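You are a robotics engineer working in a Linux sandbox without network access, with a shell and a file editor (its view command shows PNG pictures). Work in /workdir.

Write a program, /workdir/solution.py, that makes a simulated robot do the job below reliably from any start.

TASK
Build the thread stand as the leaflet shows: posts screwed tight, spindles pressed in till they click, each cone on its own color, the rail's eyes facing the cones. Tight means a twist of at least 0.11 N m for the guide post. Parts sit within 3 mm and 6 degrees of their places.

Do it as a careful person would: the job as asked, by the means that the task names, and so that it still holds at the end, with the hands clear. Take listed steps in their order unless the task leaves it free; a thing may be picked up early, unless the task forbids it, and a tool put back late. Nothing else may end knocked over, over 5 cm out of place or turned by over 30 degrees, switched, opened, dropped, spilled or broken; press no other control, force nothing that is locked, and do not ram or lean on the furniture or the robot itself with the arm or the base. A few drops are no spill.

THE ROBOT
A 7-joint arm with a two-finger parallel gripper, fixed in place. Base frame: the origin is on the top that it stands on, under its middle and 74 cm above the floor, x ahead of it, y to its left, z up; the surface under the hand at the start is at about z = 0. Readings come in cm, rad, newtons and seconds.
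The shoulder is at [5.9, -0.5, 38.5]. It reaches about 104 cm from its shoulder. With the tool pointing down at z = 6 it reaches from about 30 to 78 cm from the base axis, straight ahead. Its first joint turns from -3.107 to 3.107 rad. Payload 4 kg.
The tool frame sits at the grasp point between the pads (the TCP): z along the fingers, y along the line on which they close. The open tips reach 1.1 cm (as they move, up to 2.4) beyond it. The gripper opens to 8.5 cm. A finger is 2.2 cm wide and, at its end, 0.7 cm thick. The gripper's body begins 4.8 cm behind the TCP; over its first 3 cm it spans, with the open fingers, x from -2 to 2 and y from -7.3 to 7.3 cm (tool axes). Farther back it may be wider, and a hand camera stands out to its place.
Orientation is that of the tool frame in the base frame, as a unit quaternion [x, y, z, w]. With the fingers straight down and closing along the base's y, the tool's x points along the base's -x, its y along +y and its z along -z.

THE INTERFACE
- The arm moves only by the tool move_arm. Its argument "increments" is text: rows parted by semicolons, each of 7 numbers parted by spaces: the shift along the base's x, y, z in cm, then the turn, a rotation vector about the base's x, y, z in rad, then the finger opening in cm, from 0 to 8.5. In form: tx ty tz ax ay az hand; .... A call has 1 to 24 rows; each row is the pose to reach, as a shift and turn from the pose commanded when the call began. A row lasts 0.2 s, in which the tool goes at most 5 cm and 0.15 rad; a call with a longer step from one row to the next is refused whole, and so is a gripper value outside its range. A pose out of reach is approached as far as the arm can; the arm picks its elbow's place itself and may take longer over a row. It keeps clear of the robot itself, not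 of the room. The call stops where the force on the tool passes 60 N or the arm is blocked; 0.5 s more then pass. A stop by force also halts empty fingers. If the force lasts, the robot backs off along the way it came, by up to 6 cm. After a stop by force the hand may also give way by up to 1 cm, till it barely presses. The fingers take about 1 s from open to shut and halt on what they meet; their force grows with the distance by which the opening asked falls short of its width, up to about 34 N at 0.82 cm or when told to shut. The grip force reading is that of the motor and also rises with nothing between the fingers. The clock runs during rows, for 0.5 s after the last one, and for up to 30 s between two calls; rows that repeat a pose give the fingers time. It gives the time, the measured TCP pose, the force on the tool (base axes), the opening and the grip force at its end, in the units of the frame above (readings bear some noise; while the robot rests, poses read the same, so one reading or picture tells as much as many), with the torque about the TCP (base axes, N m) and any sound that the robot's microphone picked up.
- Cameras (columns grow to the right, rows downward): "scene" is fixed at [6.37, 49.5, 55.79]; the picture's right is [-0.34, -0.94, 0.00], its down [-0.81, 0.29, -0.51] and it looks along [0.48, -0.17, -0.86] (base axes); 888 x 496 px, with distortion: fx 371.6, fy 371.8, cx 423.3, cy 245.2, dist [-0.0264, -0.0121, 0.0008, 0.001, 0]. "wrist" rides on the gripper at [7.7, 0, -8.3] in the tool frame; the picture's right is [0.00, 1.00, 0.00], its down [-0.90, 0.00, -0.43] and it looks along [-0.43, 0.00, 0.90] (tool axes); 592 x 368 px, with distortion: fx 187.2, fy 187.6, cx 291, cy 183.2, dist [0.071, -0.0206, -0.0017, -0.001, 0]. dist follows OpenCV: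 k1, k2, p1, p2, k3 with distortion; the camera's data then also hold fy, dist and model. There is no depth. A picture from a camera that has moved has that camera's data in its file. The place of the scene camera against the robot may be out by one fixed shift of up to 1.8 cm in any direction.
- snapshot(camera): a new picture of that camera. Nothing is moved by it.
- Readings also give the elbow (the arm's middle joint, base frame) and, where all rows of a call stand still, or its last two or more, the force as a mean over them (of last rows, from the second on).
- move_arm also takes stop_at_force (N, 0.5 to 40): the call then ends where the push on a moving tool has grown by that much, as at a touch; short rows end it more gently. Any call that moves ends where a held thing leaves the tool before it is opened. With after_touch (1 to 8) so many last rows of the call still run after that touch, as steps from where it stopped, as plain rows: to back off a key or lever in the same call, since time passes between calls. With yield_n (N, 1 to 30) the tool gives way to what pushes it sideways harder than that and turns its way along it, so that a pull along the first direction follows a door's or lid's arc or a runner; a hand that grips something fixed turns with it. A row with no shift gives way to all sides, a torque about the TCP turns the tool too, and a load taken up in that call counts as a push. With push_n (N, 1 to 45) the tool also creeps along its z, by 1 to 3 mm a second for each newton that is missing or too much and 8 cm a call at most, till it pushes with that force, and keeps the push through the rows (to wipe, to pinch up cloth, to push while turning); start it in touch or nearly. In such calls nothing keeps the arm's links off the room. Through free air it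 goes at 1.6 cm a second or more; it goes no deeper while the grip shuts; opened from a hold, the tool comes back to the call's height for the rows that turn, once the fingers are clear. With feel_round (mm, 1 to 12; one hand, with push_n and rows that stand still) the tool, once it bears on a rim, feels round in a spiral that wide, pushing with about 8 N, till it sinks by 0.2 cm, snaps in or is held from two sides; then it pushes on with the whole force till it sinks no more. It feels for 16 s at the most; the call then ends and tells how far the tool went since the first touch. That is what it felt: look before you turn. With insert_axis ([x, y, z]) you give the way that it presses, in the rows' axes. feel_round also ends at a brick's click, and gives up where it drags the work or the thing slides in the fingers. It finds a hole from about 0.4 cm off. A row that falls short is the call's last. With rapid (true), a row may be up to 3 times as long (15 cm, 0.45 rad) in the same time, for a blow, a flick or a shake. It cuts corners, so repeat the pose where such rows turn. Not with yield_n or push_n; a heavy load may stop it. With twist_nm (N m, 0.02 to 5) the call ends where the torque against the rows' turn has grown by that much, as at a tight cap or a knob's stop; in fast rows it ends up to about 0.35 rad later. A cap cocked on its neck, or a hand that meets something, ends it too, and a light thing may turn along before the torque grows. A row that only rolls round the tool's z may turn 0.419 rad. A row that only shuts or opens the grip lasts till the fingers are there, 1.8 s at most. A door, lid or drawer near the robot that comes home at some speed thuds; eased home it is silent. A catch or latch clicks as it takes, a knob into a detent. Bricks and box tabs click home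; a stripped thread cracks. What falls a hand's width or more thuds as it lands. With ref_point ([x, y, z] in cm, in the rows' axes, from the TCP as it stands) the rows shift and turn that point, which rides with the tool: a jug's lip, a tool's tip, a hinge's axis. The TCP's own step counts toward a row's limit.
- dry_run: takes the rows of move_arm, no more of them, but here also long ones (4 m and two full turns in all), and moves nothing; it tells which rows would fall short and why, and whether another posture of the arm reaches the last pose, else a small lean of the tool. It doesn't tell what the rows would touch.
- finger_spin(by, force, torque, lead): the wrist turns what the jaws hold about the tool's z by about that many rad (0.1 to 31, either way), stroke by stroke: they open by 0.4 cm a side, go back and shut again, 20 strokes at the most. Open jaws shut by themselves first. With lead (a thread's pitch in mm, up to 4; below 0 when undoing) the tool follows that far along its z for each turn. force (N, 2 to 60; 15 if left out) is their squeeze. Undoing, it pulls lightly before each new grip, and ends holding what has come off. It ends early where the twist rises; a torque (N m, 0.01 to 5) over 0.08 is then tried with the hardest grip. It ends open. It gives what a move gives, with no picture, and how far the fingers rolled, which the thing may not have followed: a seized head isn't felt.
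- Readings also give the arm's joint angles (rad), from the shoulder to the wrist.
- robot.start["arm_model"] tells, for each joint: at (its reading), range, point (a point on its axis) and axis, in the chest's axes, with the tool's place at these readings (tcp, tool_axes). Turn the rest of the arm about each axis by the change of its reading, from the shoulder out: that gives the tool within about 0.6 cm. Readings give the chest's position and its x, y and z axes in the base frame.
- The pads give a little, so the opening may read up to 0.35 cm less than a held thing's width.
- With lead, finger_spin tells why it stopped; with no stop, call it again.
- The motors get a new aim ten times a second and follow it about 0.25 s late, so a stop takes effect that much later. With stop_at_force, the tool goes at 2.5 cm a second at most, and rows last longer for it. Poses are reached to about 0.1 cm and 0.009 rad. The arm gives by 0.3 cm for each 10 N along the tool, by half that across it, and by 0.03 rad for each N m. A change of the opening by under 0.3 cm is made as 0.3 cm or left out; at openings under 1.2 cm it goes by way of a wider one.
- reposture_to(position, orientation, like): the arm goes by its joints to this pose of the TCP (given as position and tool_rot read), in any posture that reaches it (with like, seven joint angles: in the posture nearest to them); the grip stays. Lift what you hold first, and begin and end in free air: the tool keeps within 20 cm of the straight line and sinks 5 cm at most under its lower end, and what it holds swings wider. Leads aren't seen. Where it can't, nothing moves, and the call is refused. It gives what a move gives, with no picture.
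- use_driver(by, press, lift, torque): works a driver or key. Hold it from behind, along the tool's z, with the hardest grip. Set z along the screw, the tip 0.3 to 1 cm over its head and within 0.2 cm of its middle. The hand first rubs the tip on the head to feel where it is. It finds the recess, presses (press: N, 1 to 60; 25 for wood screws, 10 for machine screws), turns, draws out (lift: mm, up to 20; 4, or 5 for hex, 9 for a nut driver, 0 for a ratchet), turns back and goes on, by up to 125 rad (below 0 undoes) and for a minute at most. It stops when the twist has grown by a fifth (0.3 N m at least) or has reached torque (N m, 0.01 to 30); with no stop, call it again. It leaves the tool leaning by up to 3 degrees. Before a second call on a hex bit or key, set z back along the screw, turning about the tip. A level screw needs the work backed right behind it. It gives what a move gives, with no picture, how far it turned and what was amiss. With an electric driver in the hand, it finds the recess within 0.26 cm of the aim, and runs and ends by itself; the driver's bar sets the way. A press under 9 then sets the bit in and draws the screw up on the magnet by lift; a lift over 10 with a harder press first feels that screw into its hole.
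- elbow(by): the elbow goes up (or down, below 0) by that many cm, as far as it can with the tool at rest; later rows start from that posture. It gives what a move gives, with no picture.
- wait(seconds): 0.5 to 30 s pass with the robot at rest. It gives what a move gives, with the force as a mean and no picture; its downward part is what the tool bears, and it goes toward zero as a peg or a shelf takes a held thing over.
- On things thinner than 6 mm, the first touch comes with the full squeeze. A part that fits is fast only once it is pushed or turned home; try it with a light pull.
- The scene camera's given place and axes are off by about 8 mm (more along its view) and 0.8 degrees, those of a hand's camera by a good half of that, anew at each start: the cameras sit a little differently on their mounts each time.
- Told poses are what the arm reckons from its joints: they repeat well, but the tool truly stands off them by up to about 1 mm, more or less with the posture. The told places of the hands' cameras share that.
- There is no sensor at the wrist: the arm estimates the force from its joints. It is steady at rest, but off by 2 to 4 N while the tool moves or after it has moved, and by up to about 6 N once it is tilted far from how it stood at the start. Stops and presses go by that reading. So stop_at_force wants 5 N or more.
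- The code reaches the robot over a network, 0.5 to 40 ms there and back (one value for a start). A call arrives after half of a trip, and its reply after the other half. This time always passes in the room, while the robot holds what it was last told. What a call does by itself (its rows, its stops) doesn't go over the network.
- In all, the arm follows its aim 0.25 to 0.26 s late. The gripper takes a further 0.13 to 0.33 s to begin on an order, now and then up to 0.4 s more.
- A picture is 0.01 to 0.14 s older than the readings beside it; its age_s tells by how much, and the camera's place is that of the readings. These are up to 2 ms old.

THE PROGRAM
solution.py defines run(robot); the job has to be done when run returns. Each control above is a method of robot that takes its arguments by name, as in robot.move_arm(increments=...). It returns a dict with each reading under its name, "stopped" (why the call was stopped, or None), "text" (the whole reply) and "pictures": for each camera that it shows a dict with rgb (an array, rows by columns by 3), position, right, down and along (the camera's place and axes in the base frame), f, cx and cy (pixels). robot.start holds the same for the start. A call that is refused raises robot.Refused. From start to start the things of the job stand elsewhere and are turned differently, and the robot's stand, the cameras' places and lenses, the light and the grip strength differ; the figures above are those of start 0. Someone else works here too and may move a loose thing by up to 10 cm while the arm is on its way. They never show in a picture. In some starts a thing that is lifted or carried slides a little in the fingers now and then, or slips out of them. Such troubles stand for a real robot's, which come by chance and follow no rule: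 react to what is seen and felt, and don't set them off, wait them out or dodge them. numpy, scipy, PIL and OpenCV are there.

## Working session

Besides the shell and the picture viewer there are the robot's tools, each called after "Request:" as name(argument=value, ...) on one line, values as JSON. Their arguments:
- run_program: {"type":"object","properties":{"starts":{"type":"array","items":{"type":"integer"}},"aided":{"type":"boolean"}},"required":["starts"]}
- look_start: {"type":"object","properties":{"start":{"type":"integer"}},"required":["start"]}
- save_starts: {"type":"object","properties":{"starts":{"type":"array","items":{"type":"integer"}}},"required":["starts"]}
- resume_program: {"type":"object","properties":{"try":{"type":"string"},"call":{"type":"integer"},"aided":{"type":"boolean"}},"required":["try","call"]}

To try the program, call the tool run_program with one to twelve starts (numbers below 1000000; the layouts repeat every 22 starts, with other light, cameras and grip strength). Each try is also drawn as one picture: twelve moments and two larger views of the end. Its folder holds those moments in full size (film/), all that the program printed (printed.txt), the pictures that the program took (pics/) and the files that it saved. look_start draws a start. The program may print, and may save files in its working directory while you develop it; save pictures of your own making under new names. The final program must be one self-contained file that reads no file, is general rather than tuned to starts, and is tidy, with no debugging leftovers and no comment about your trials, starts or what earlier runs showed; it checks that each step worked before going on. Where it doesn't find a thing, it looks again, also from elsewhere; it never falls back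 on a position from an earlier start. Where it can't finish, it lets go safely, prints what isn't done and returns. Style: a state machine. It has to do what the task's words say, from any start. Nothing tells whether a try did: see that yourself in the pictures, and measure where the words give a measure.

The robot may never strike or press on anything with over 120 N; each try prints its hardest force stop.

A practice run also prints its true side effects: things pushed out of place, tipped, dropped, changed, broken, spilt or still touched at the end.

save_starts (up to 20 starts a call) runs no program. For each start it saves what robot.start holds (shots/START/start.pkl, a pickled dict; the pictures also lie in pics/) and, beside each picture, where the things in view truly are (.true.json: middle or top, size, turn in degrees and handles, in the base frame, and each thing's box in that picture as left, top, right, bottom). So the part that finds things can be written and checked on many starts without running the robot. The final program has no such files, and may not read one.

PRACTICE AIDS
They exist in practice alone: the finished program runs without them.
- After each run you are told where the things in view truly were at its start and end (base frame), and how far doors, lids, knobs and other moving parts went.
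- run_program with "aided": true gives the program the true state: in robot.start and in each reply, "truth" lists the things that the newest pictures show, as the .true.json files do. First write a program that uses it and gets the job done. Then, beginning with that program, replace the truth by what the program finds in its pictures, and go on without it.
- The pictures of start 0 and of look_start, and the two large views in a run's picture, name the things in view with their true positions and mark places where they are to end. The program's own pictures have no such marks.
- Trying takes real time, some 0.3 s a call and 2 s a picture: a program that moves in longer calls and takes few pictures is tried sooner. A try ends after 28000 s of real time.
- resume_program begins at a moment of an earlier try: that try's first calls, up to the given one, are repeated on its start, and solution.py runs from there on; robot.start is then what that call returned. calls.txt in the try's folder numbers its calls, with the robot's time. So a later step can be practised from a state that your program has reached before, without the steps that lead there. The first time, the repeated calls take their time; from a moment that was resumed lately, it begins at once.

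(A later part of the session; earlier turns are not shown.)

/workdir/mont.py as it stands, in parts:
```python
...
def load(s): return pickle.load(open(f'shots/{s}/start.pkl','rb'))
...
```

View /workdir/v/m0.png

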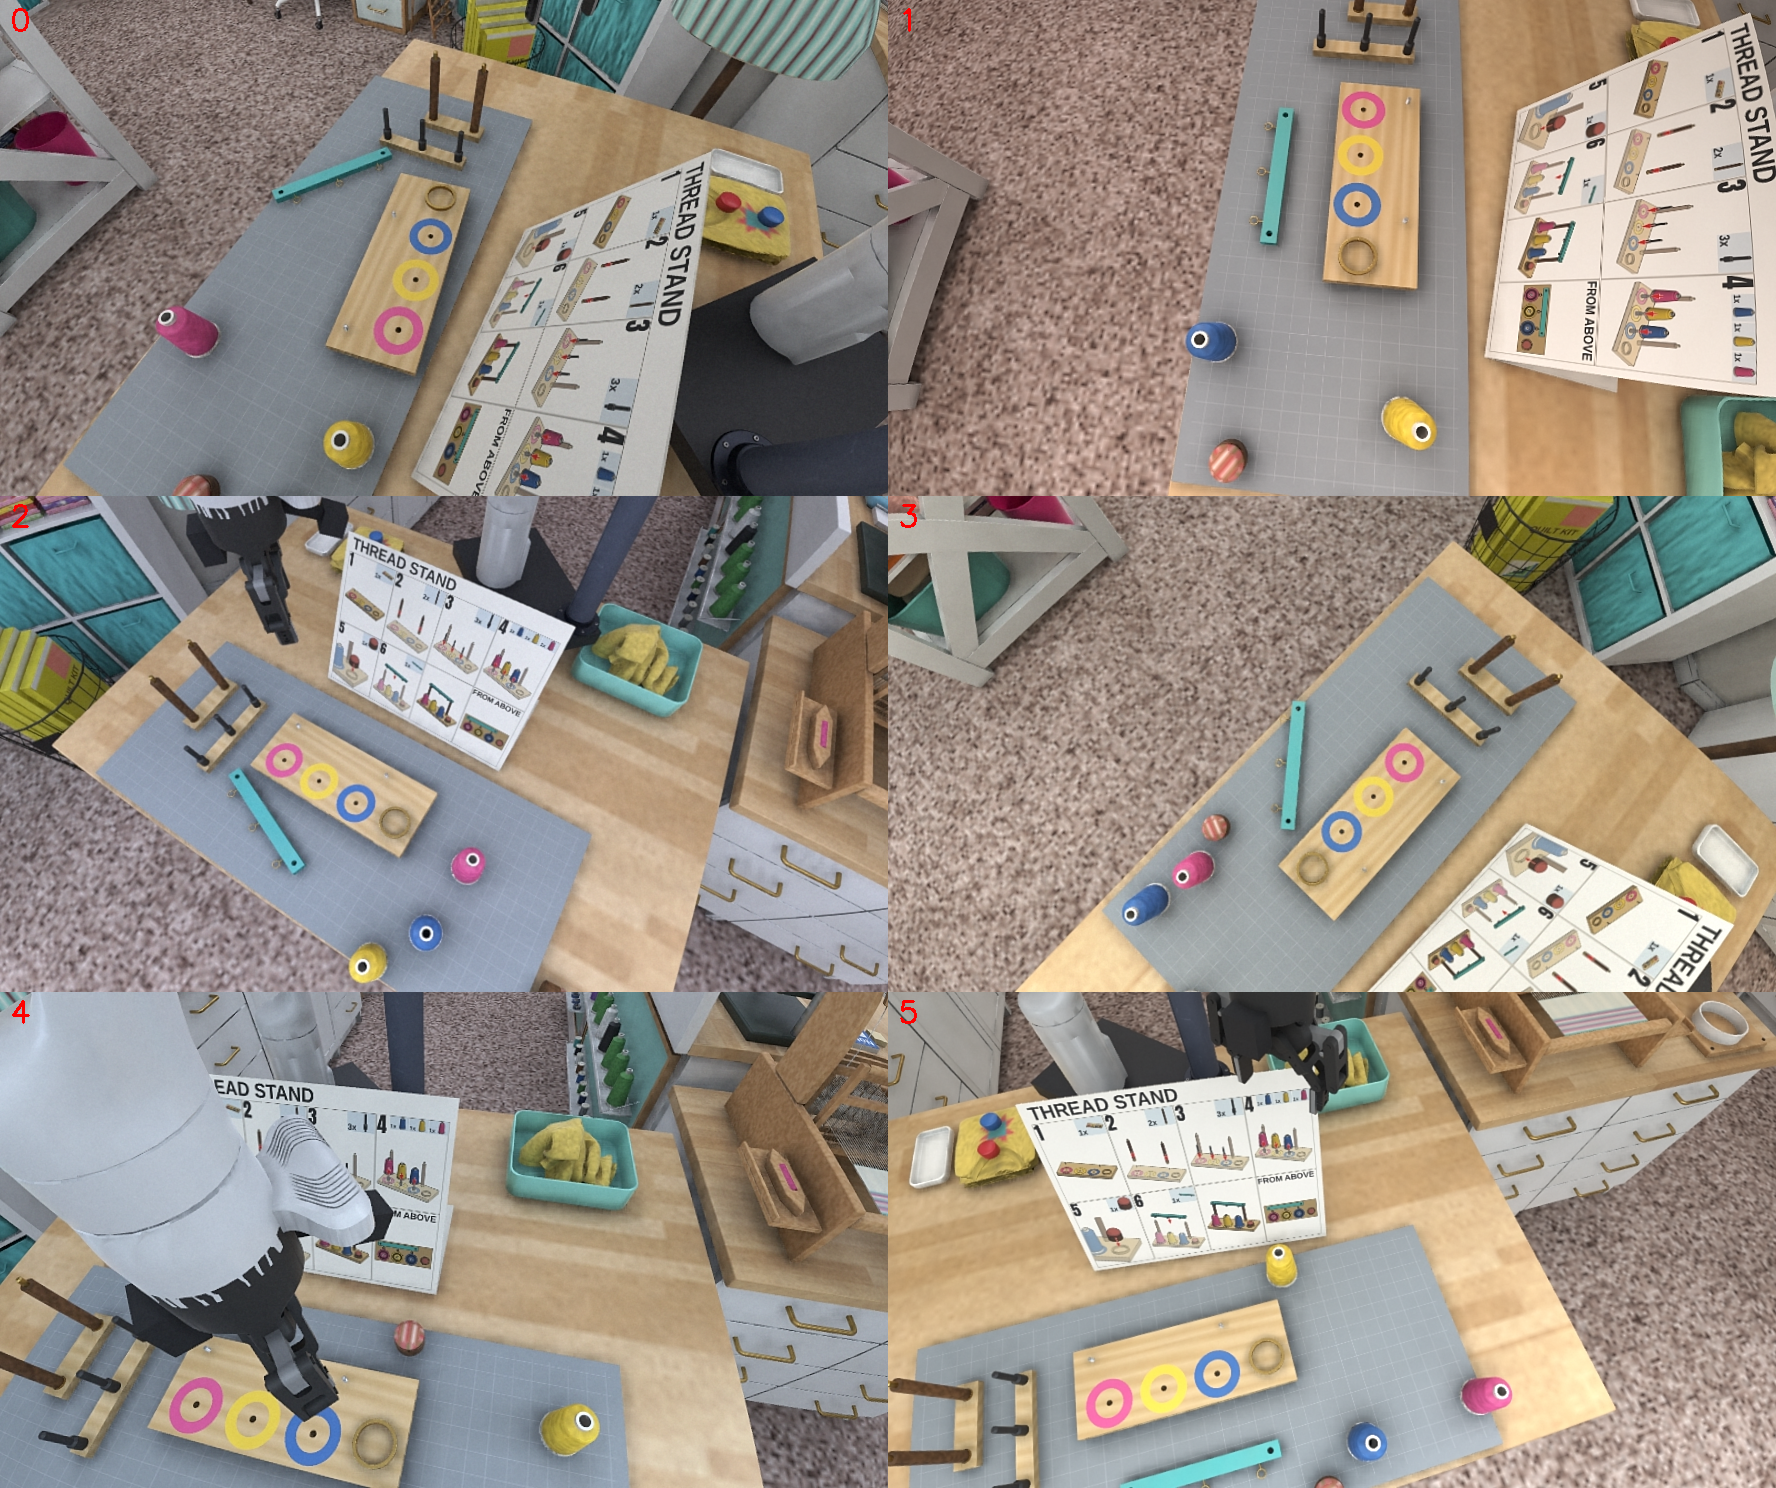

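View /workdir/v/m1.png

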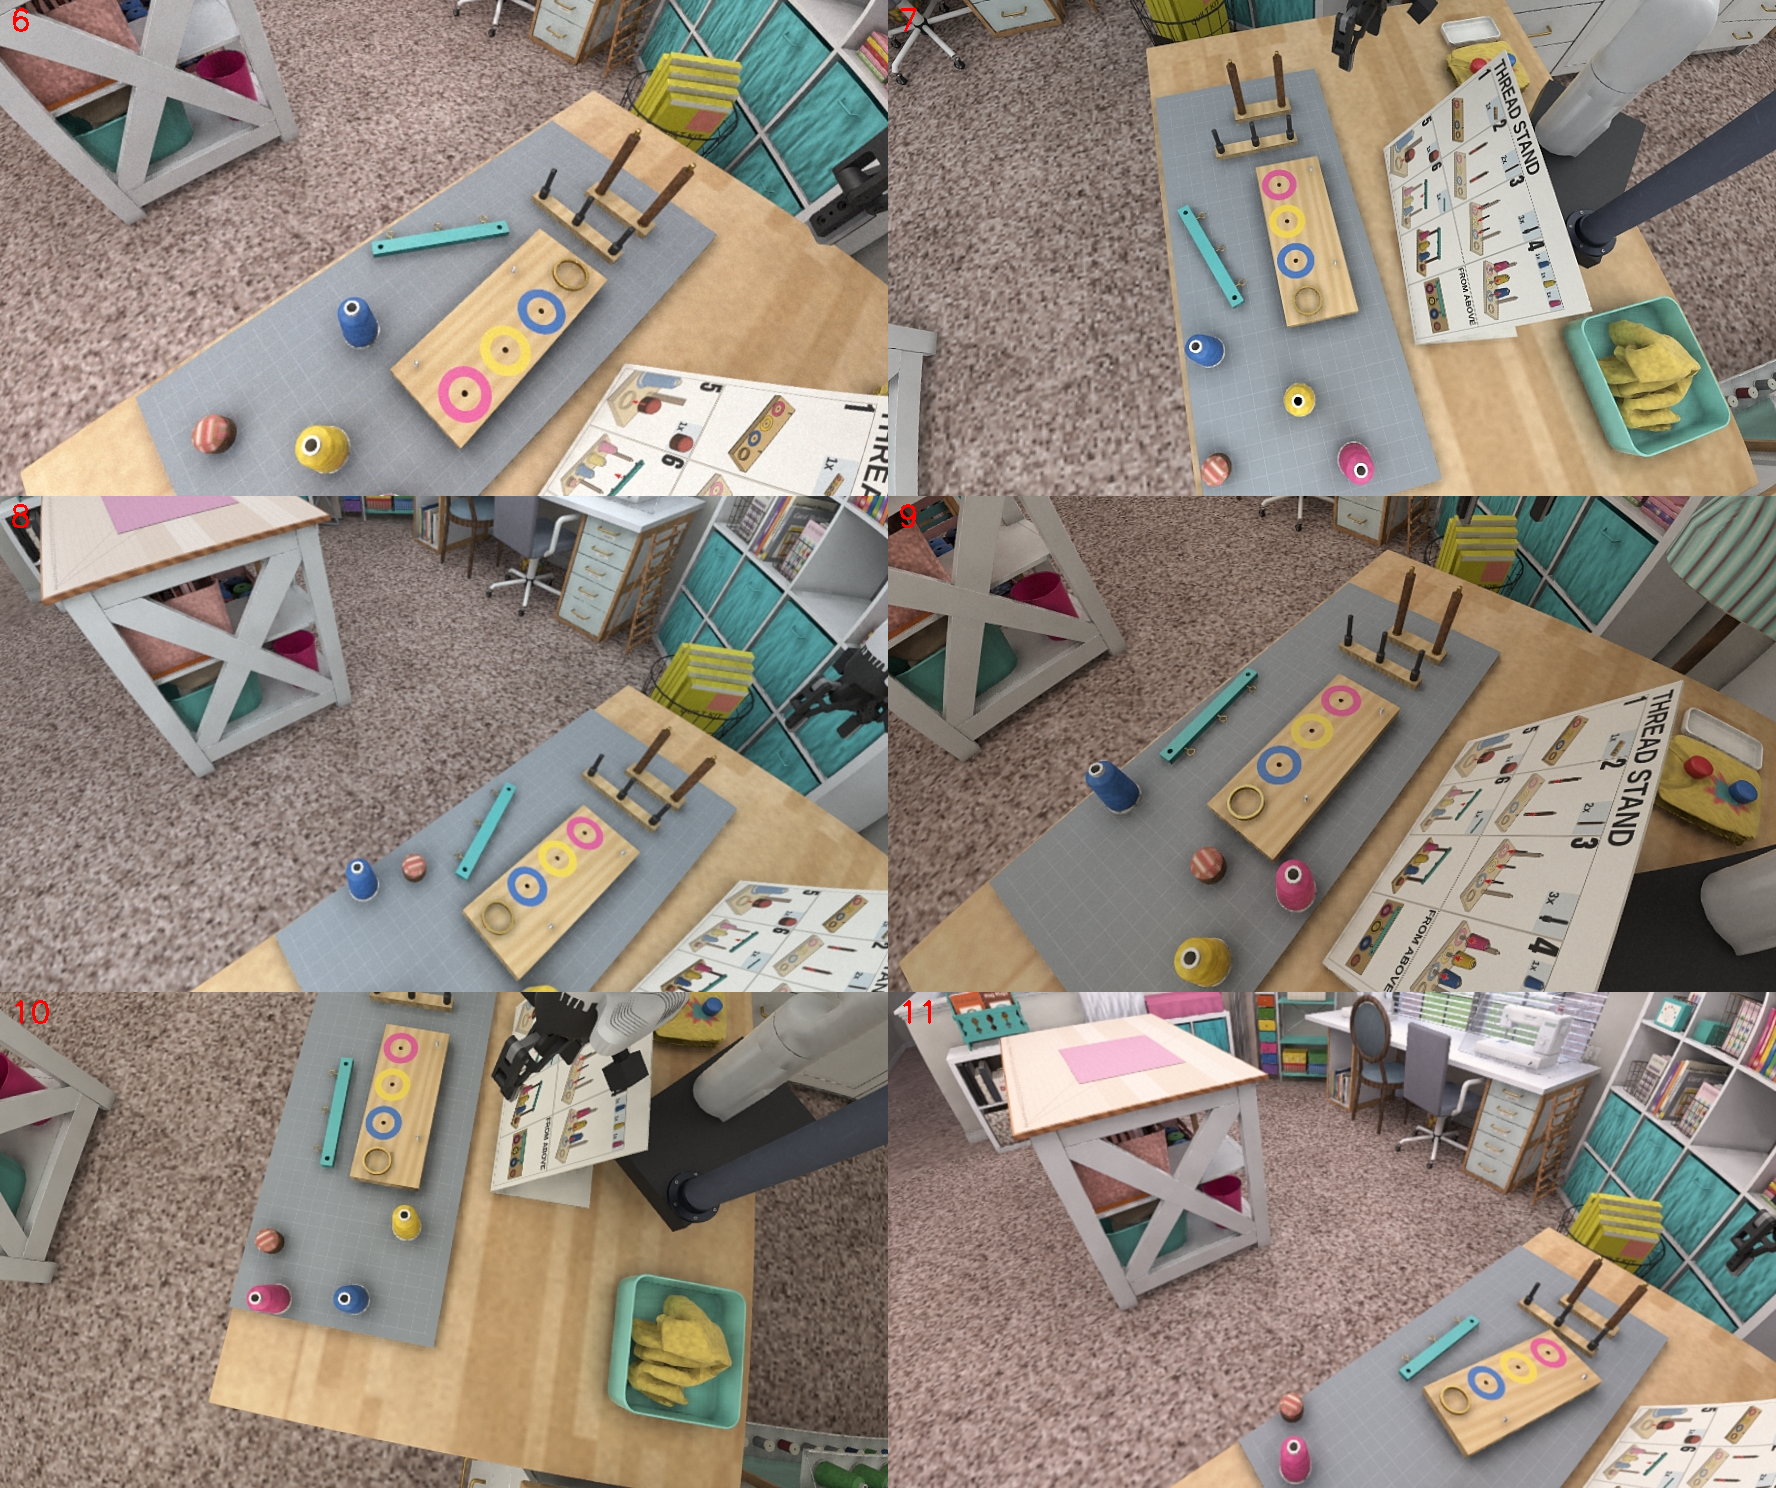

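View /workdir/v/m2.png

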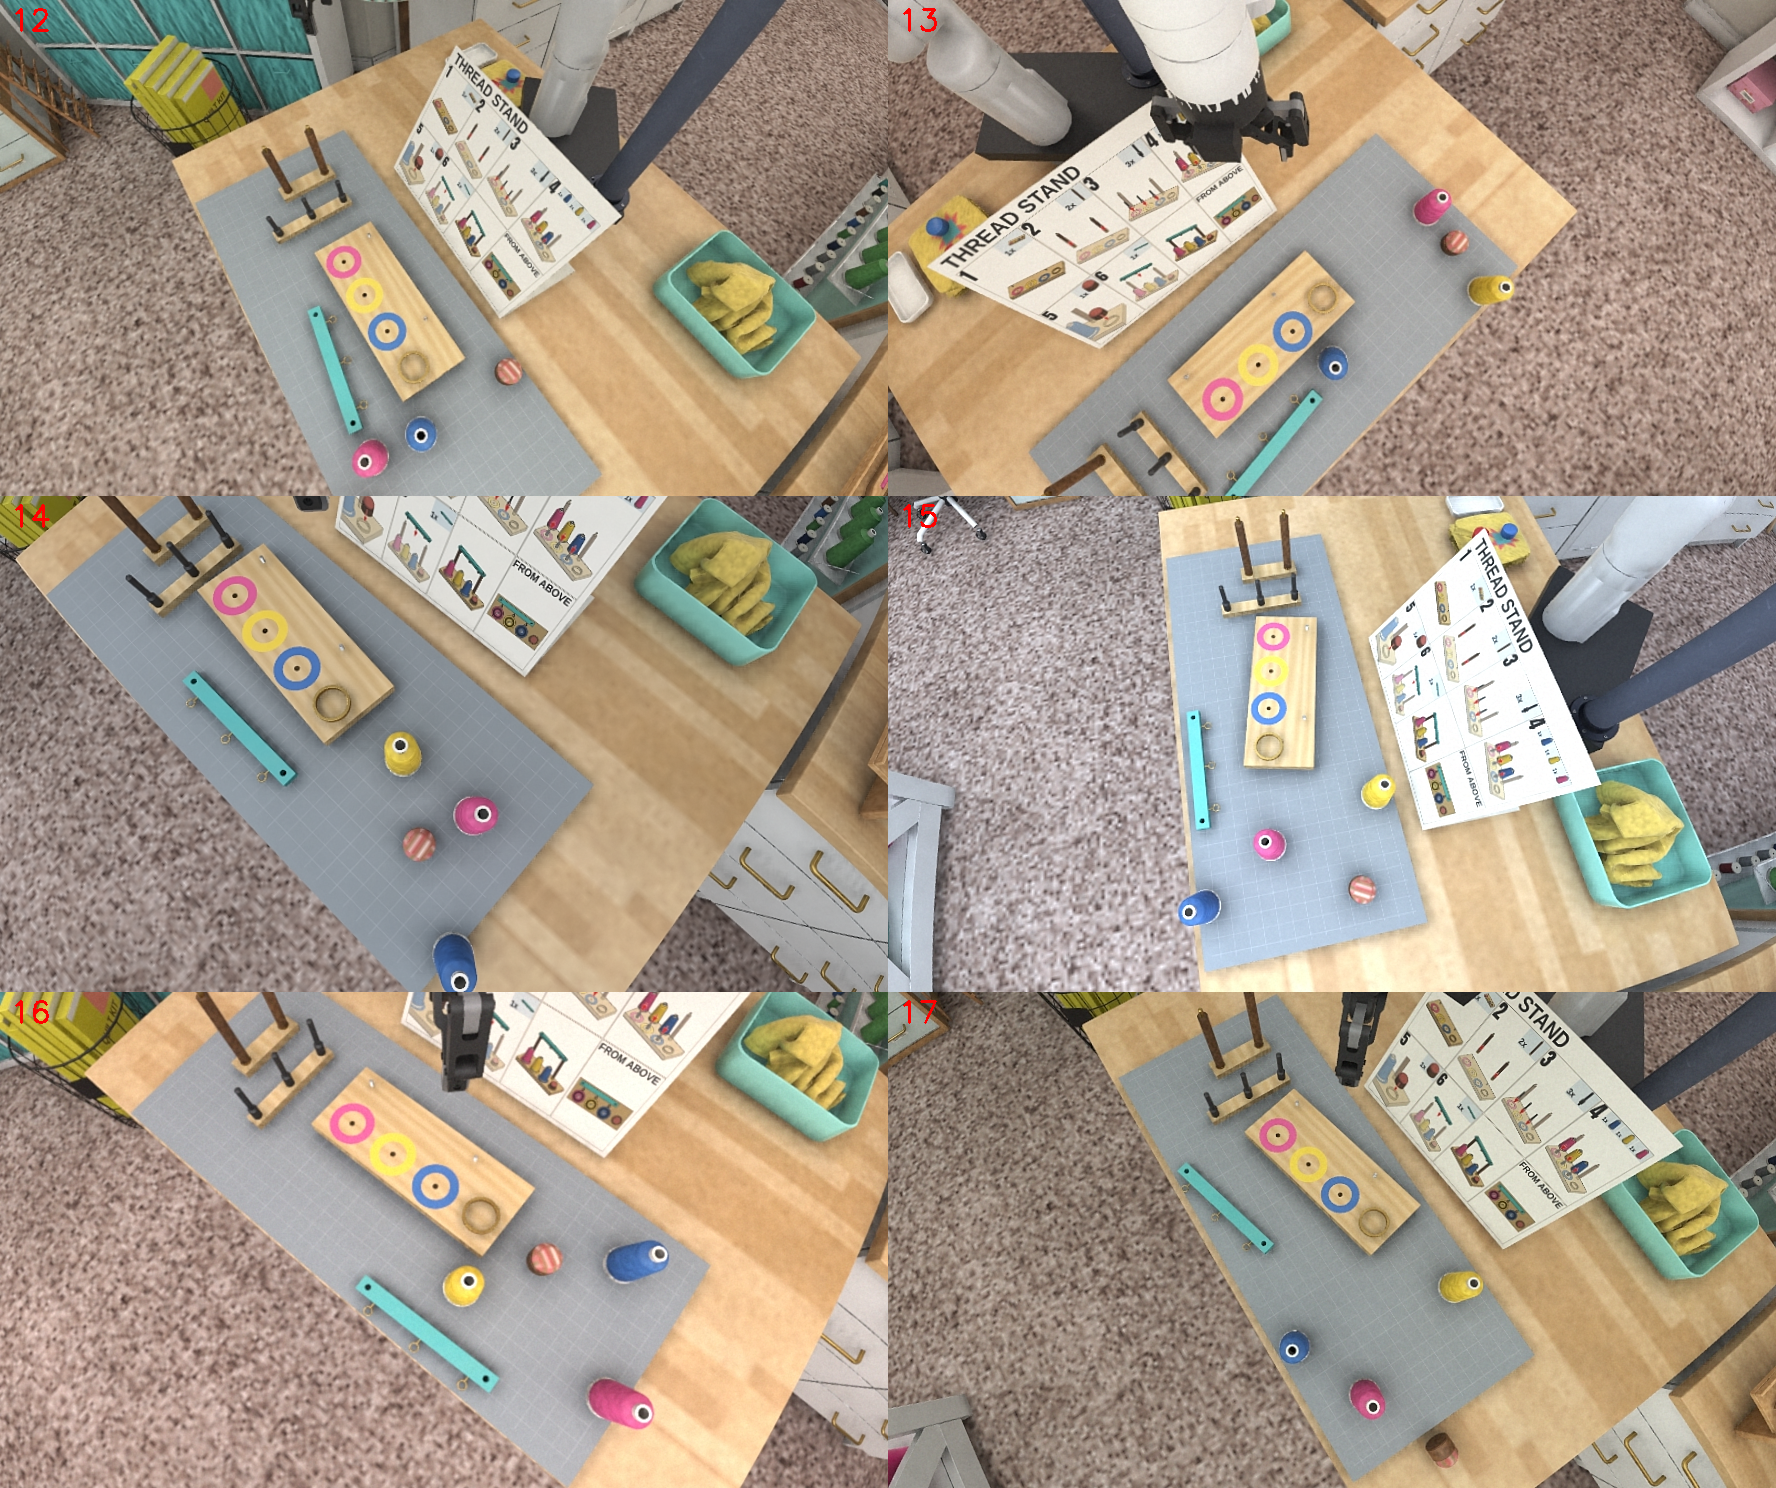

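View /workdir/v/m3.png

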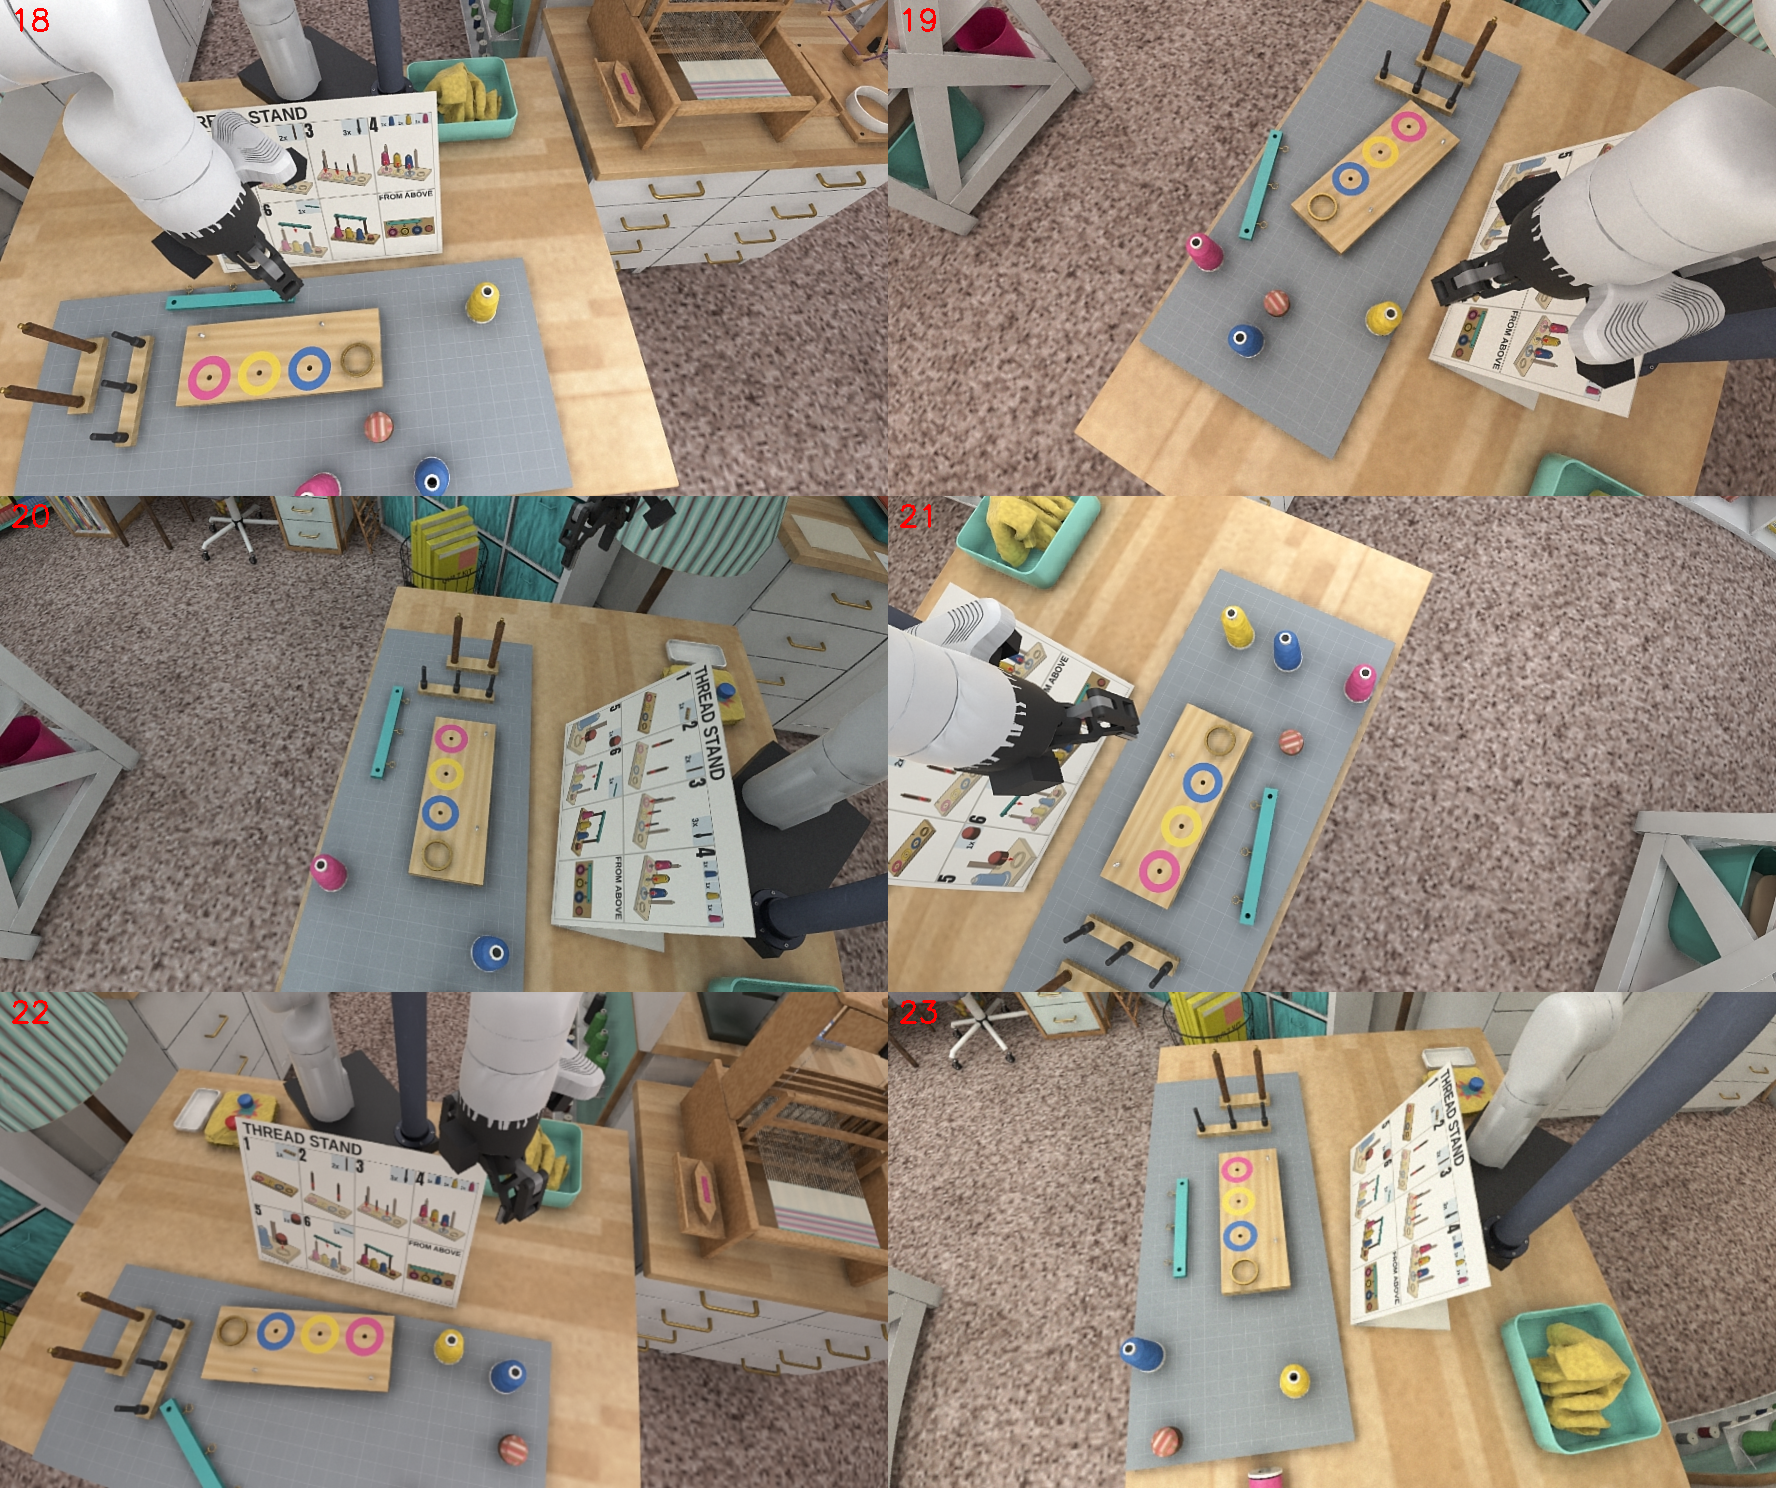

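```bash
cd /workdir; python3 - <<'E'
import json,pickle,numpy as np
for s in range(24):
    d=pickle.load(open(f'shots/{s}/start.pkl','rb'))
    t=json.load(open(f'shots/{s}/pics/000_scene.true.json'))['things']
    print(s,'tcp',d['position'],'cam',d['pictures']['scene']['position'],d['pictures']['scene']['f'],d['pictures']['wrist']['f'], 'q',d['joint angles'])
    print('    ',' | '.join(f"{x['name'].split()[-1][:5]} {x['centre'][0]:.0f},{x['centre'][1]:.0f},{x['centre'][2]}"+(f" y{x['yaw']:.0f}" if x['name'].split()[-1] in('base','rail') else '')+(f" T{x['tilt']}" if x['tilt'] else '') for x in t))
E
```

```text
0 tcp [53.24, 12.09, 27.86] cam [ 6.37 49.5  55.79] 371.6 187.2 q [-0.192, 0.658, -0.735, 1.539, 0.469, 1.127, 2.501]
     base 35,42,3.2 y-37 | cone 34,74,6.0 | cone 13,57,6.0 | cone 8,66,6.0 | rail 57,49,2.0 y-81 | pincu 14,76,3.4 | spind 63,37,5.6 | spind 58,31,5.6 | spind 53,26,5.6 | post 66,26,9.3 | post 60,20,9.3 | weigh 26,-14,5.0
1 tcp [53.22, 9.44, 32.12] cam [22.6  64.49 55.5 ] 371.6 187.2 q [-0.393, 0.712, -1.058, 1.485, 0.63, 1.312, 2.419]
     base 37,40,3.2 y135 | cone 2,77,2.2 T94 | cone 10,60,6.0 | cone 33,73,6.0 | rail 49,52,2.0 y135 | pincu 20,80,3.4 | spind 62,30,5.6 | spind 57,25,5.6 | spind 52,20,5.6 | post 65,20,9.3 | post 58,13,9.3
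2 tcp [47.7, 25.99, 35.6] cam [39.68 63.81 71.66] 382.5 187.2 q [0.34, 0.501, -0.347, 1.391, 0.171, 1.281, 2.443]
     base 48,36,3.2 y134 | cone 31,57,6.0 | cone 50,67,6.0 | cone 40,65,6.0 | rail 64,40,2.0 y115 | pincu 24,79,2.2 T90 | spind 73,26,5.6 | spind 68,21,5.6 | spind 63,15,5.6 | post 75,15,9.3 | post 69,9,9.3 | leafl 26,20,13.3 | board 52,40,1.4
3 tcp [15.74, 52.0, 28.1] cam [40.49 49.99 71.44] 371.6 187.2 q [1.408, 0.623, 0.044, 1.396, -0.028, 1.124, 1.78]
     base 36,40,3.2 y135 | cone 29,70,6.0 | cone 6,71,6.0 | cone 24,78,6.0 | rail 47,54,2.0 y174 | pincu 36,67,3.4 | spind 62,29,5.6 | spind 56,24,5.6 | spind 51,19,5.6 | post 64,19,9.3 | post 57,12,9.3 | leafl 14,20,13.3 | board 40,43,1.4
4 tcp [24.7, 48.3, 26.16] cam [21.1  63.62 55.91] 371.6 187.2 q [1.143, 0.625, -0.093, 1.466, 0.063, 1.054, 1.894]
     base 32,45,3.2 y135 | cone 18,77,6.0 | cone 4,67,6.0 | cone 28,63,6.0 | rail 43,56,2.0 y135 | pincu 13,46,3.4 | spind 57,34,5.6 | spind 52,29,5.6 | spind 46,24,5.6 | post 59,24,9.3 | post 53,17,9.3 | board 35,48,1.4 | leafl 14,20,13.3
5 tcp [10.37, 44.78, 35.91] cam [38.96 64.43 71.65] 421.5 187.2 q [1.396, 0.38, -0.106, 1.539, 0.042, 1.223, 1.634]
     base 40,43,3.2 y135 | cone 22,85,6.0 | cone 19,48,6.0 | cone 36,72,6.0 | rail 52,54,2.0 y135 | pincu 45,71,3.4 | spind 65,33,5.6 | spind 60,27,5.6 | spind 55,22,5.6 | post 68,22,9.3 | post 61,16,9.3 | leafl 14,29,13.3
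6 tcp [39.1, 18.5, 35.92] cam [23.45 50.14 55.79] 371.6 187.2 q [-0.019, 0.286, -0.672, 1.751, 0.192, 1.171, 2.435]
     base 43,38,3.2 y-41 | cone 18,52,6.0 | cone 25,60,6.0 | cone 40,59,6.0 | rail 58,49,2.0 y106 | pincu 25,75,3.4 | spind 68,31,5.6 | spind 62,26,5.6 | spind 57,20,5.6 | post 70,20,9.3 | post 63,14,9.3 | leafl 17,26,13.3 | board 46,44,1.4
7 tcp [43.21, 16.82, 26.26] cam [22.51 64.2  71.55] 385.7 187.2 q [-0.005, 0.48, -0.6, 1.838, 0.333, 0.925, 2.396]
     base 39,42,3.2 y134 | cone 11,70,6.0 | cone 24,67,6.0 | cone 42,69,6.0 | rail 52,53,2.0 y-26 | pincu 29,83,3.4 | spind 64,34,5.6 | spind 59,29,5.6 | spind 53,24,5.6 | post 66,24,9.3 | post 60,17,9.3 | leafl 15,26,13.3 | board 42,48,1.4 | weigh 26,-14,5.0 | t-shi 24,-16,3.0
8 tcp [53.52, 6.82, 27.49] cam [ 6.84 65.25 72.07] 371.6 187.2 q [-0.447, 0.771, -1.044, 1.569, 0.7, 1.213, 2.414]
     base 33,45,3.2 y136 | cone 8,72,6.0 | cone 13,49,6.0 | cone 28,79,6.0 | rail 43,58,2.0 y156 | pincu 32,71,3.4 | spind 58,35,5.6 | spind 53,30,5.6 | spind 48,24,5.6 | post 60,25,9.3 | post 54,18,9.3 | leafl 17,19,13.3
9 tcp [49.69, 22.04, 33.34] cam [ 6.56 49.83 55.87] 371.6 187.2 q [0.129, 0.548, -0.55, 1.442, 0.293, 1.232, 2.431]
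     base 37,46,3.2 y135 | cone 17,51,6.0 | cone 10,62,6.0 | cone 34,76,6.0 | rail 48,62,2.0 y-40 | pincu 21,62,3.4 | spind 62,36,5.6 | spind 57,31,5.6 | spind 52,25,5.6 | post 64,25,9.3 | post 58,19,9.3 | leafl 16,27,13.3 | board 40,50,1.4
10 tcp [20.36, 36.59, 28.64] cam [ 5.41 64.72 71.43] 371.6 187.2 q [1.094, 0.344, -0.129, 1.862, 0.054, 0.937, 1.892]
     base 39,46,3.2 y135 | cone 21,86,6.0 | cone 19,59,6.0 | cone 13,74,6.0 | rail 47,58,2.0 y138 | pincu 30,81,3.4 | spind 64,36,5.6 | spind 59,30,5.6 | spind 54,25,5.6 | post 67,25,9.3 | post 60,19,9.3 | leafl 24,20,13.3 | board 43,49,1.4
11 tcp [51.47, 5.88, 35.57] cam [ 7.09 65.37 72.35] 371.6 187.2 q [-0.557, 0.709, -1.248, 1.497, 0.674, 1.419, 2.423]
     base 47,32,3.2 y122 | cone 27,70,6.0 | cone 23,45,6.0 | cone 12,74,2.2 T94 | rail 56,45,2.0 y135 | pincu 36,73,3.4 | spind 70,24,5.6 | spind 64,18,5.6 | spind 59,13,5.6 | post 72,13,9.3 | post 65,7,9.3 | leafl 26,14,13.3
12 tcp [53.47, 0.85, 29.43] cam [22.22 63.82 71.66] 372.4 187.2 q [-0.625, 0.803, -1.185, 1.555, 0.763, 1.307, 2.48]Traceback (most recent call last):
  File "<stdin>", line 6, in <module>
  File "<stdin>", line 6, in <genexpr>
KeyError: 'tilt'
```

```bash
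cd /workdir; python3 - <<'E'
import json,pickle,numpy as np
for s in range(40):
    d=pickle.load(open(f'shots/{s}/start.pkl','rb'))
    t=json.load(open(f'shots/{s}/pics/000_scene.true.json'))['things']
    if s>=12:
      print(s,'tcp',d['position'],d['pictures']['wrist']['f'], end=' ')
      print(' | '.join(f"{x['name'].split()[-1][:4]} {x['centre'][0]:.0f},{x['centre'][1]:.0f}"+(f" y{x['yaw']:.0f}" if x['name'].split()[-1] in('base','rail') else '')+(f" T{x['tilt']} y{x['yaw']} z{x['centre'][2]}" if x.get('tilt') else '') for x in t if 'centre' in x and x['name'].split()[-1] not in ('spindle','post','weight')))
names={}
for s in range(40):
    for x in json.load(open(f'shots/{s}/pics/000_scene.true.json'))['things']:
        if x['name'] not in names or x.get('tilt'): 
            names[x['name']]=x; print(s,x)
E
```

```text
12 tcp [53.47, 0.85, 29.43] 187.2 base 33,45 y134 | cone 30,70 | cone 28,79 | cone 22,65 | rail 39,57 y-55 | pinc 9,53 | form 47,-40
13 tcp [20.69, 41.06, 31.95] 187.2 base 43,41 y136 | cone 18,71 | cone 33,81 | cone 46,53 | rail 60,43 y-39 | pinc 24,76 | leaf 25,20 | boar 46,44
14 tcp [28.9, 38.99, 34.69] 187.2 base 41,37 y129 | cone 15,64 | cone 24,56 | cone 19,82 | rail 50,51 y135 | pinc 23,68 | leaf 14,22 | boar 41,43
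15 tcp [51.66, 7.58, 27.94] 187.2 base 46,40 y122 | cone 30,66 | cone 20,48 | cone 34,81 | rail 50,62 y-46 | pinc 13,64 | t-sh 28,-20 | leaf 17,27
16 tcp [35.2, 41.43, 29.39] 187.2 base 38,40 y135 | cone 16,77 | cone 34,60 | cone 10,60 | rail 40,67 y137 | pinc 22,58 | boar 41,43 | leaf 17,21
17 tcp [42.24, 34.2, 34.11] 187.2 base 43,37 y148 | cone 29,75 | cone 17,54 | cone 42,70 | rail 61,49 y150 | pinc 14,81 T90 y-133.0 z2.2 | boar 46,44 | leaf 18,23
18 tcp [38.09, 39.19, 28.98] 187.2 base 46,38 y136 | cone 55,58 | cone 17,58 | cone 43,69 | rail 45,22 y-46 | pinc 43,58 | leaf 21,24 | boar 49,42
19 tcp [8.13, 45.28, 33.21] 187.2 base 36,43 y118 | cone 28,77 | cone 9,51 | cone 12,74 | rail 40,64 y-29 | pinc 17,68 | leaf 10,24 | boar 35,48
20 tcp [53.79, 7.9, 34.51] 187.2 base 42,42 y135 | cone 42,69 | cone 14,66 | cone 17,55 | rail 62,44 y-45 | pinc 22,77 | leaf 20,21
21 tcp [25.6, 45.97, 30.45] 187.2 base 32,45 y135 | cone 23,82 | cone 6,65 | cone 13,72 | rail 45,54 y-30 | pinc 29,67 | boar 35,48 | leaf 15,21
22 tcp [3.41, 46.92, 34.64] 187.2 base 35,42 y-37 | cone 34,74 | cone 13,57 | cone 8,66 | rail 57,49 y-81 | pinc 14,76 | leaf 14,29
23 tcp [54.25, 2.67, 27.29] 187.2 base 37,41 y135 | cone 2,77 T94 y31.0 z2.2 | cone 10,60 | cone 33,73 | rail 49,52 y135 | pinc 20,80
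24 tcp [56.14, -7.47, 27.56] 187.2 base 48,36 y134 | cone 31,57 | cone 50,67 | cone 40,65 | rail 64,40 y115 | pinc 24,79 T90 y-130.0 z2.2 | t-sh 31,-24 | t-sh 32,-24 | dish 40,-36
25 tcp [43.32, 12.02, 36.57] 187.2 base 36,40 y135 | cone 29,70 | cone 6,71 | cone 24,78 | rail 47,54 y174 | pinc 36,67 | leaf 14,20
26 tcp [18.8, 41.93, 31.19] 187.2 base 32,45 y135 | cone 18,77 | cone 4,67 | cone 28,63 | rail 43,56 y135 | pinc 13,46 | leaf 14,20 | boar 35,48
27 tcp [40.08, 12.65, 35.44] 187.2 base 40,43 y135 | cone 22,85 | cone 19,48 | cone 36,72 | rail 52,54 y135 | pinc 45,71 | leaf 14,29
28 tcp [40.51, 34.3, 30.58] 187.2 base 43,38 y-41 | cone 18,52 | cone 25,60 | cone 40,59 | rail 58,49 y106 | pinc 25,75 | boar 46,44 | leaf 17,26
29 tcp [45.38, 29.91, 35.07] 187.2 base 39,42 y134 | cone 11,70 | cone 24,67 | cone 42,69 | rail 52,53 y-26 | pinc 29,83 | boar 42,48 | leaf 15,26
30 tcp [16.54, 47.9, 32.16] 187.2 base 33,45 y136 | cone 8,72 | cone 13,49 | cone 28,79 | rail 43,58 y156 | pinc 32,71 | boar 36,48 | leaf 17,19
31 tcp [46.47, 28.24, 30.55] 187.2 base 37,46 y135 | cone 17,51 | cone 10,62 | cone 34,76 | rail 48,62 y-40 | pinc 21,62 | boar 40,50 | leaf 16,27
32 tcp [15.34, 43.35, 30.14] 187.2 base 39,46 y135 | cone 21,86 | cone 19,59 | cone 13,74 | rail 47,58 y138 | pinc 30,81 | leaf 24,20 | boar 43,49
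33 tcp [54.04, 5.75, 28.87] 187.2 base 47,32 y122 | cone 27,70 | cone 23,45 | cone 12,74 T94 y37.0 z2.2 | rail 56,45 y135 | pinc 36,73 | leaf 26,14 | boar 48,37
34 tcp [48.08, 4.97, 32.83] 187.2 base 33,45 y134 | cone 30,70 | cone 28,79 | cone 22,65 | rail 39,57 y-55 | pinc 9,53 | leaf 18,21
35 tcp [58.5, 16.19, 33.81] 187.2 base 43,41 y136 | cone 18,71 | cone 33,81 | cone 46,53 | rail 60,43 y-39 | pinc 24,76 | leaf 25,20 | boar 46,44
36 tcp [33.49, 34.02, 28.5] 187.2 base 41,37 y129 | cone 15,64 | cone 24,56 | cone 19,82 | rail 50,51 y135 | pinc 23,68 | boar 41,43 | leaf 14,22
37 tcp [36.65, 21.27, 30.51] 187.2 base 46,40 y122 | cone 30,66 | cone 20,48 | cone 34,81 | rail 50,62 y-46 | pinc 13,64 | leaf 17,27 | boar 46,44
38 tcp [54.16, -4.62, 31.0] 187.2 base 38,40 y135 | cone 16,77 | cone 34,60 | cone 10,60 | rail 40,67 y137 | pinc 22,58 | form 51,-44
39 tcp [12.2, 43.27, 29.11] 187.2 base 43,37 y148 | cone 29,75 | cone 17,54 | cone 42,70 | rail 61,49 y150 | pinc 14,81 T90 y-133.0 z2.2 | leaf 18,23 | boar 46,44
0 {'name': 'thread stand base', 'centre': [35.4, 42.1, 3.2], 'size': [33.0, 13.0, 3.8], 'yaw': -37.0, 'tilt': 0, 'foot_top_z': [1.3, 5.1], 'box': [326, 173, 470, 376]}
0 {'name': 'quilting cone', 'centre': [33.7, 74.4, 6.0], 'size': [5.4, 5.1, 9.4], 'yaw': -74.0, 'tilt': 0, 'foot_top_z': [1.3, 10.7], 'box': [156, 306, 222, 358]}
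0 {'name': 'thread guide rail', 'centre': [57.1, 48.8, 2.0], 'size': [23.2, 4.5, 1.3], 'yaw': -81.0, 'tilt': 0, 'foot_top_z': [1.3, 2.6], 'box': [272, 147, 392, 204]}
0 {'name': 'round pincushion', 'centre': [13.6, 75.7, 3.4], 'size': [4.4, 4.4, 4.1], 'yaw': -57.0, 'tilt': 0, 'foot_top_z': [1.3, 5.4], 'box': [170, 473, 222, 519]}
0 {'name': 'cone spindle', 'centre': [63.4, 36.7, 5.6], 'size': [1.6, 1.6, 8.3], 'yaw': -44.0, 'tilt': 0, 'foot_top_z': [1.4, 9.7], 'box': [382, 107, 392, 140]}
0 {'name': 'guide post', 'centre': [65.8, 26.1, 9.3], 'size': [1.8, 1.8, 16.0], 'yaw': -44.0, 'tilt': 0, 'foot_top_z': [1.3, 17.3], 'box': [429, 50, 441, 121]}
0 {'name': 'red cloth weight', 'centre': [26.5, -14.2, 5.0], 'size': [3.6, 3.6, 2.0], 'yaw': -45.0, 'tilt': 0, 'foot_top_z': [4.0, 6.0], 'box': [715, 192, 741, 213]}
1 {'name': 'quilting cone', 'centre': [1.7, 77.0, 2.2], 'size': [5.4, 5.1, 9.4], 'yaw': 31.0, 'tilt': 94, 'foot_top_z': [-1.5, 5.9], 'box': [437, 516, 484, 582]}
2 {'name': 'round pincushion', 'centre': [24.1, 79.1, 2.2], 'size': [4.4, 4.4, 4.1], 'yaw': -130.0, 'tilt': 90, 'foot_top_z': [-0.1, 4.5], 'box': [536, 484, 571, 524]}
2 {'name': 'thread stand leaflet', 'centre': [26.3, 19.5, 13.3], 'size': [42.0, 19.3, 26.5], 'yaw': 133.0, 'tilt': 0, 'foot_top_z': [0.0, 26.5], 'box': [328, 35, 577, 276]}
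2 {'name': 'thread stand project board', 'centre': [51.5, 39.5, 1.4], 'size': [88.0, 38.0, 2.7], 'yaw': 134.0, 'tilt': 0, 'foot_top_z': [0.0, 2.7], 'box': [97, 144, 592, 544]}
7 {'name': 'folded baby t-shirt', 'centre': [24.2, -16.5, 3.0], 'size': [16.3, 17.8, 2.0], 'yaw': -44.0, 'tilt': 0, 'foot_top_z': [2.0, 4.0], 'box': [558, 40, 642, 89]}
11 {'name': 'quilting cone', 'centre': [12.2, 73.9, 2.2], 'size': [5.4, 5.1, 9.4], 'yaw': 37.0, 'tilt': 94, 'foot_top_z': [-0.7, 5.1], 'box': [334, 542, 400, 581]}
12 {'name': 'dress form', 'centre': [47.4, -40.3, 42.4], 'moves': 'turns', 'axis': [0.0, 0.0, 1.0], 'pivot': [47.4, -40.3, 15.5], 'now': -0.0, 'shut_open': [0.0, 360.0], 'box': [327, -83, 471, 4]}
17 {'name': 'round pincushion', 'centre': [14.5, 80.6, 2.2], 'size': [4.4, 4.4, 4.1], 'yaw': -133.0, 'tilt': 90, 'foot_top_z': [-0.6, 5.0], 'box': [537, 440, 571, 476]}
23 {'name': 'quilting cone', 'centre': [1.7, 77.0, 2.2], 'size': [5.4, 5.1, 9.4], 'yaw': 31.0, 'tilt': 94, 'foot_top_z': [-1.5, 5.9], 'box': [360, 474, 395, 551]}
24 {'name': 'round pincushion', 'centre': [24.1, 79.1, 2.2], 'size': [4.4, 4.4, 4.1], 'yaw': -130.0, 'tilt': 90, 'foot_top_z': [-0.1, 4.5], 'box': [463, 554, 499, 581]}
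24 {'name': 'blue cloth weight', 'centre': [28.4, -26.4, 5.0], 'size': [3.6, 3.6, 2.0], 'yaw': -45.0, 'tilt': 0, 'foot_top_z': [4.0, 6.0], 'box': [625, 85, 641, 100]}
24 {'name': 'white oblong dish', 'centre': [40.0, -35.7, 0.8], 'size': [7.5, 14.0, 1.6], 'yaw': -45.0, 'tilt': 0, 'foot_top_z': [0.0, 1.6], 'box': [564, 53, 619, 83]}
33 {'name': 'quilting cone', 'centre': [12.2, 73.9, 2.2], 'size': [5.4, 5.1, 9.4], 'yaw': 37.0, 'tilt': 94, 'foot_top_z': [-0.7, 5.1], 'box': [576, 418, 643, 481]}
39 {'name': 'round pincushion', 'centre': [14.5, 80.6, 2.2], 'size': [4.4, 4.4, 4.1], 'yaw': -133.0, 'tilt': 90, 'foot_top_z': [-0.6, 5.0], 'box': [168, 139, 187, 156]}
```

```bash
cd /workdir; mkdir -p dev; cat > dev/x0.py <<'E'
import numpy as np, time, pickle, os
from scipy.spatial.transform import Rotation as Rot
def tool_R(yaw, pitch=0.0):
    """tool x points along yaw; pitch>0 tips the fingers toward +x of the tool"""
    R=np.array([[np.cos(yaw),np.sin(yaw),0],[np.sin(yaw),-np.cos(yaw),0],[0,0,-1.]]).T
    R=np.column_stack([[np.cos(yaw),np.sin(yaw),0],[np.sin(yaw),-np.cos(yaw),0],[0,0,-1.]])
    return R@Rot.from_rotvec([0,pitch,0]).as_matrix()
class A:
    def __init__(s,robot):
        s.r=robot; s.last=robot.start; s.hand=8.5
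    @property
    def p(s): return np.array(s.last['position'])
    @property
    def R(s): return Rot.from_quat(s.last['tool_rot']).as_matrix()
    def go(s,p,R=None,hand=None,step=3.0,astep=0.14,**kw):
        if hand is not None: s.hand=hand
        R=s.R if R is None else R
        while True:
            d=np.array(p)-s.p; w=Rot.from_matrix(R@s.R.T).as_rotvec()
            n=max(1,int(np.ceil(max(np.linalg.norm(d)/step,np.linalg.norm(w)/astep))))
            m=min(n,24)
            rows=';'.join(' '.join(f'{v:.4f}' for v in [*(d*k/n),*(w*k/n),s.hand]) for k in range(1,m+1))
            s.last=s.r.move_arm(increments=rows,**kw)
            if m==n or s.last['stopped']: break
        print('go',np.round(p,2),'->',s.last['position'],s.last['stopped'],s.last['joint angles'],s.last['contact_force'],list(s.last.get('pictures',{})))
        return s.last
E
cat dev/x0.py > solution.py; cat >> solution.py <<'E'
def run(robot):
    a=A(robot)
    print(os.getcwd(), os.listdir('.'))
    print([m for m in dir(robot) if not m.startswith('_')])
    T=robot.start['truth']; print(T)
    a.go([45,30,34],tool_R(np.radians(180)))
    print(a.last['text']); print({k:v for k,v in a.last.items() if k not in('text','pictures','truth')})
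    r=robot.snapshot(camera='wrist'); print(r['text']); print(r.keys())
    print(robot.dry_run(increments='30 40 -28 0 0 0 8.5')['text'])
    # leaflet
    a.go([40,38,34],tool_R(np.radians(110)))
    a.go([38,40,34],tool_R(np.radians(46)))
    robot.snapshot(camera='wrist')
    a.go([30,36,22],tool_R(np.radians(46),-0.3))
    robot.snapshot(camera='wrist')
    a.go([36,29,22],tool_R(np.radians(46),-0.3))
    robot.snapshot(camera='wrist')
    a.go([20,44,22],tool_R(np.radians(46),-0.3))
    robot.snapshot(camera='wrist')
    robot.snapshot(camera='scene')
E
```

```text
(no output)
```

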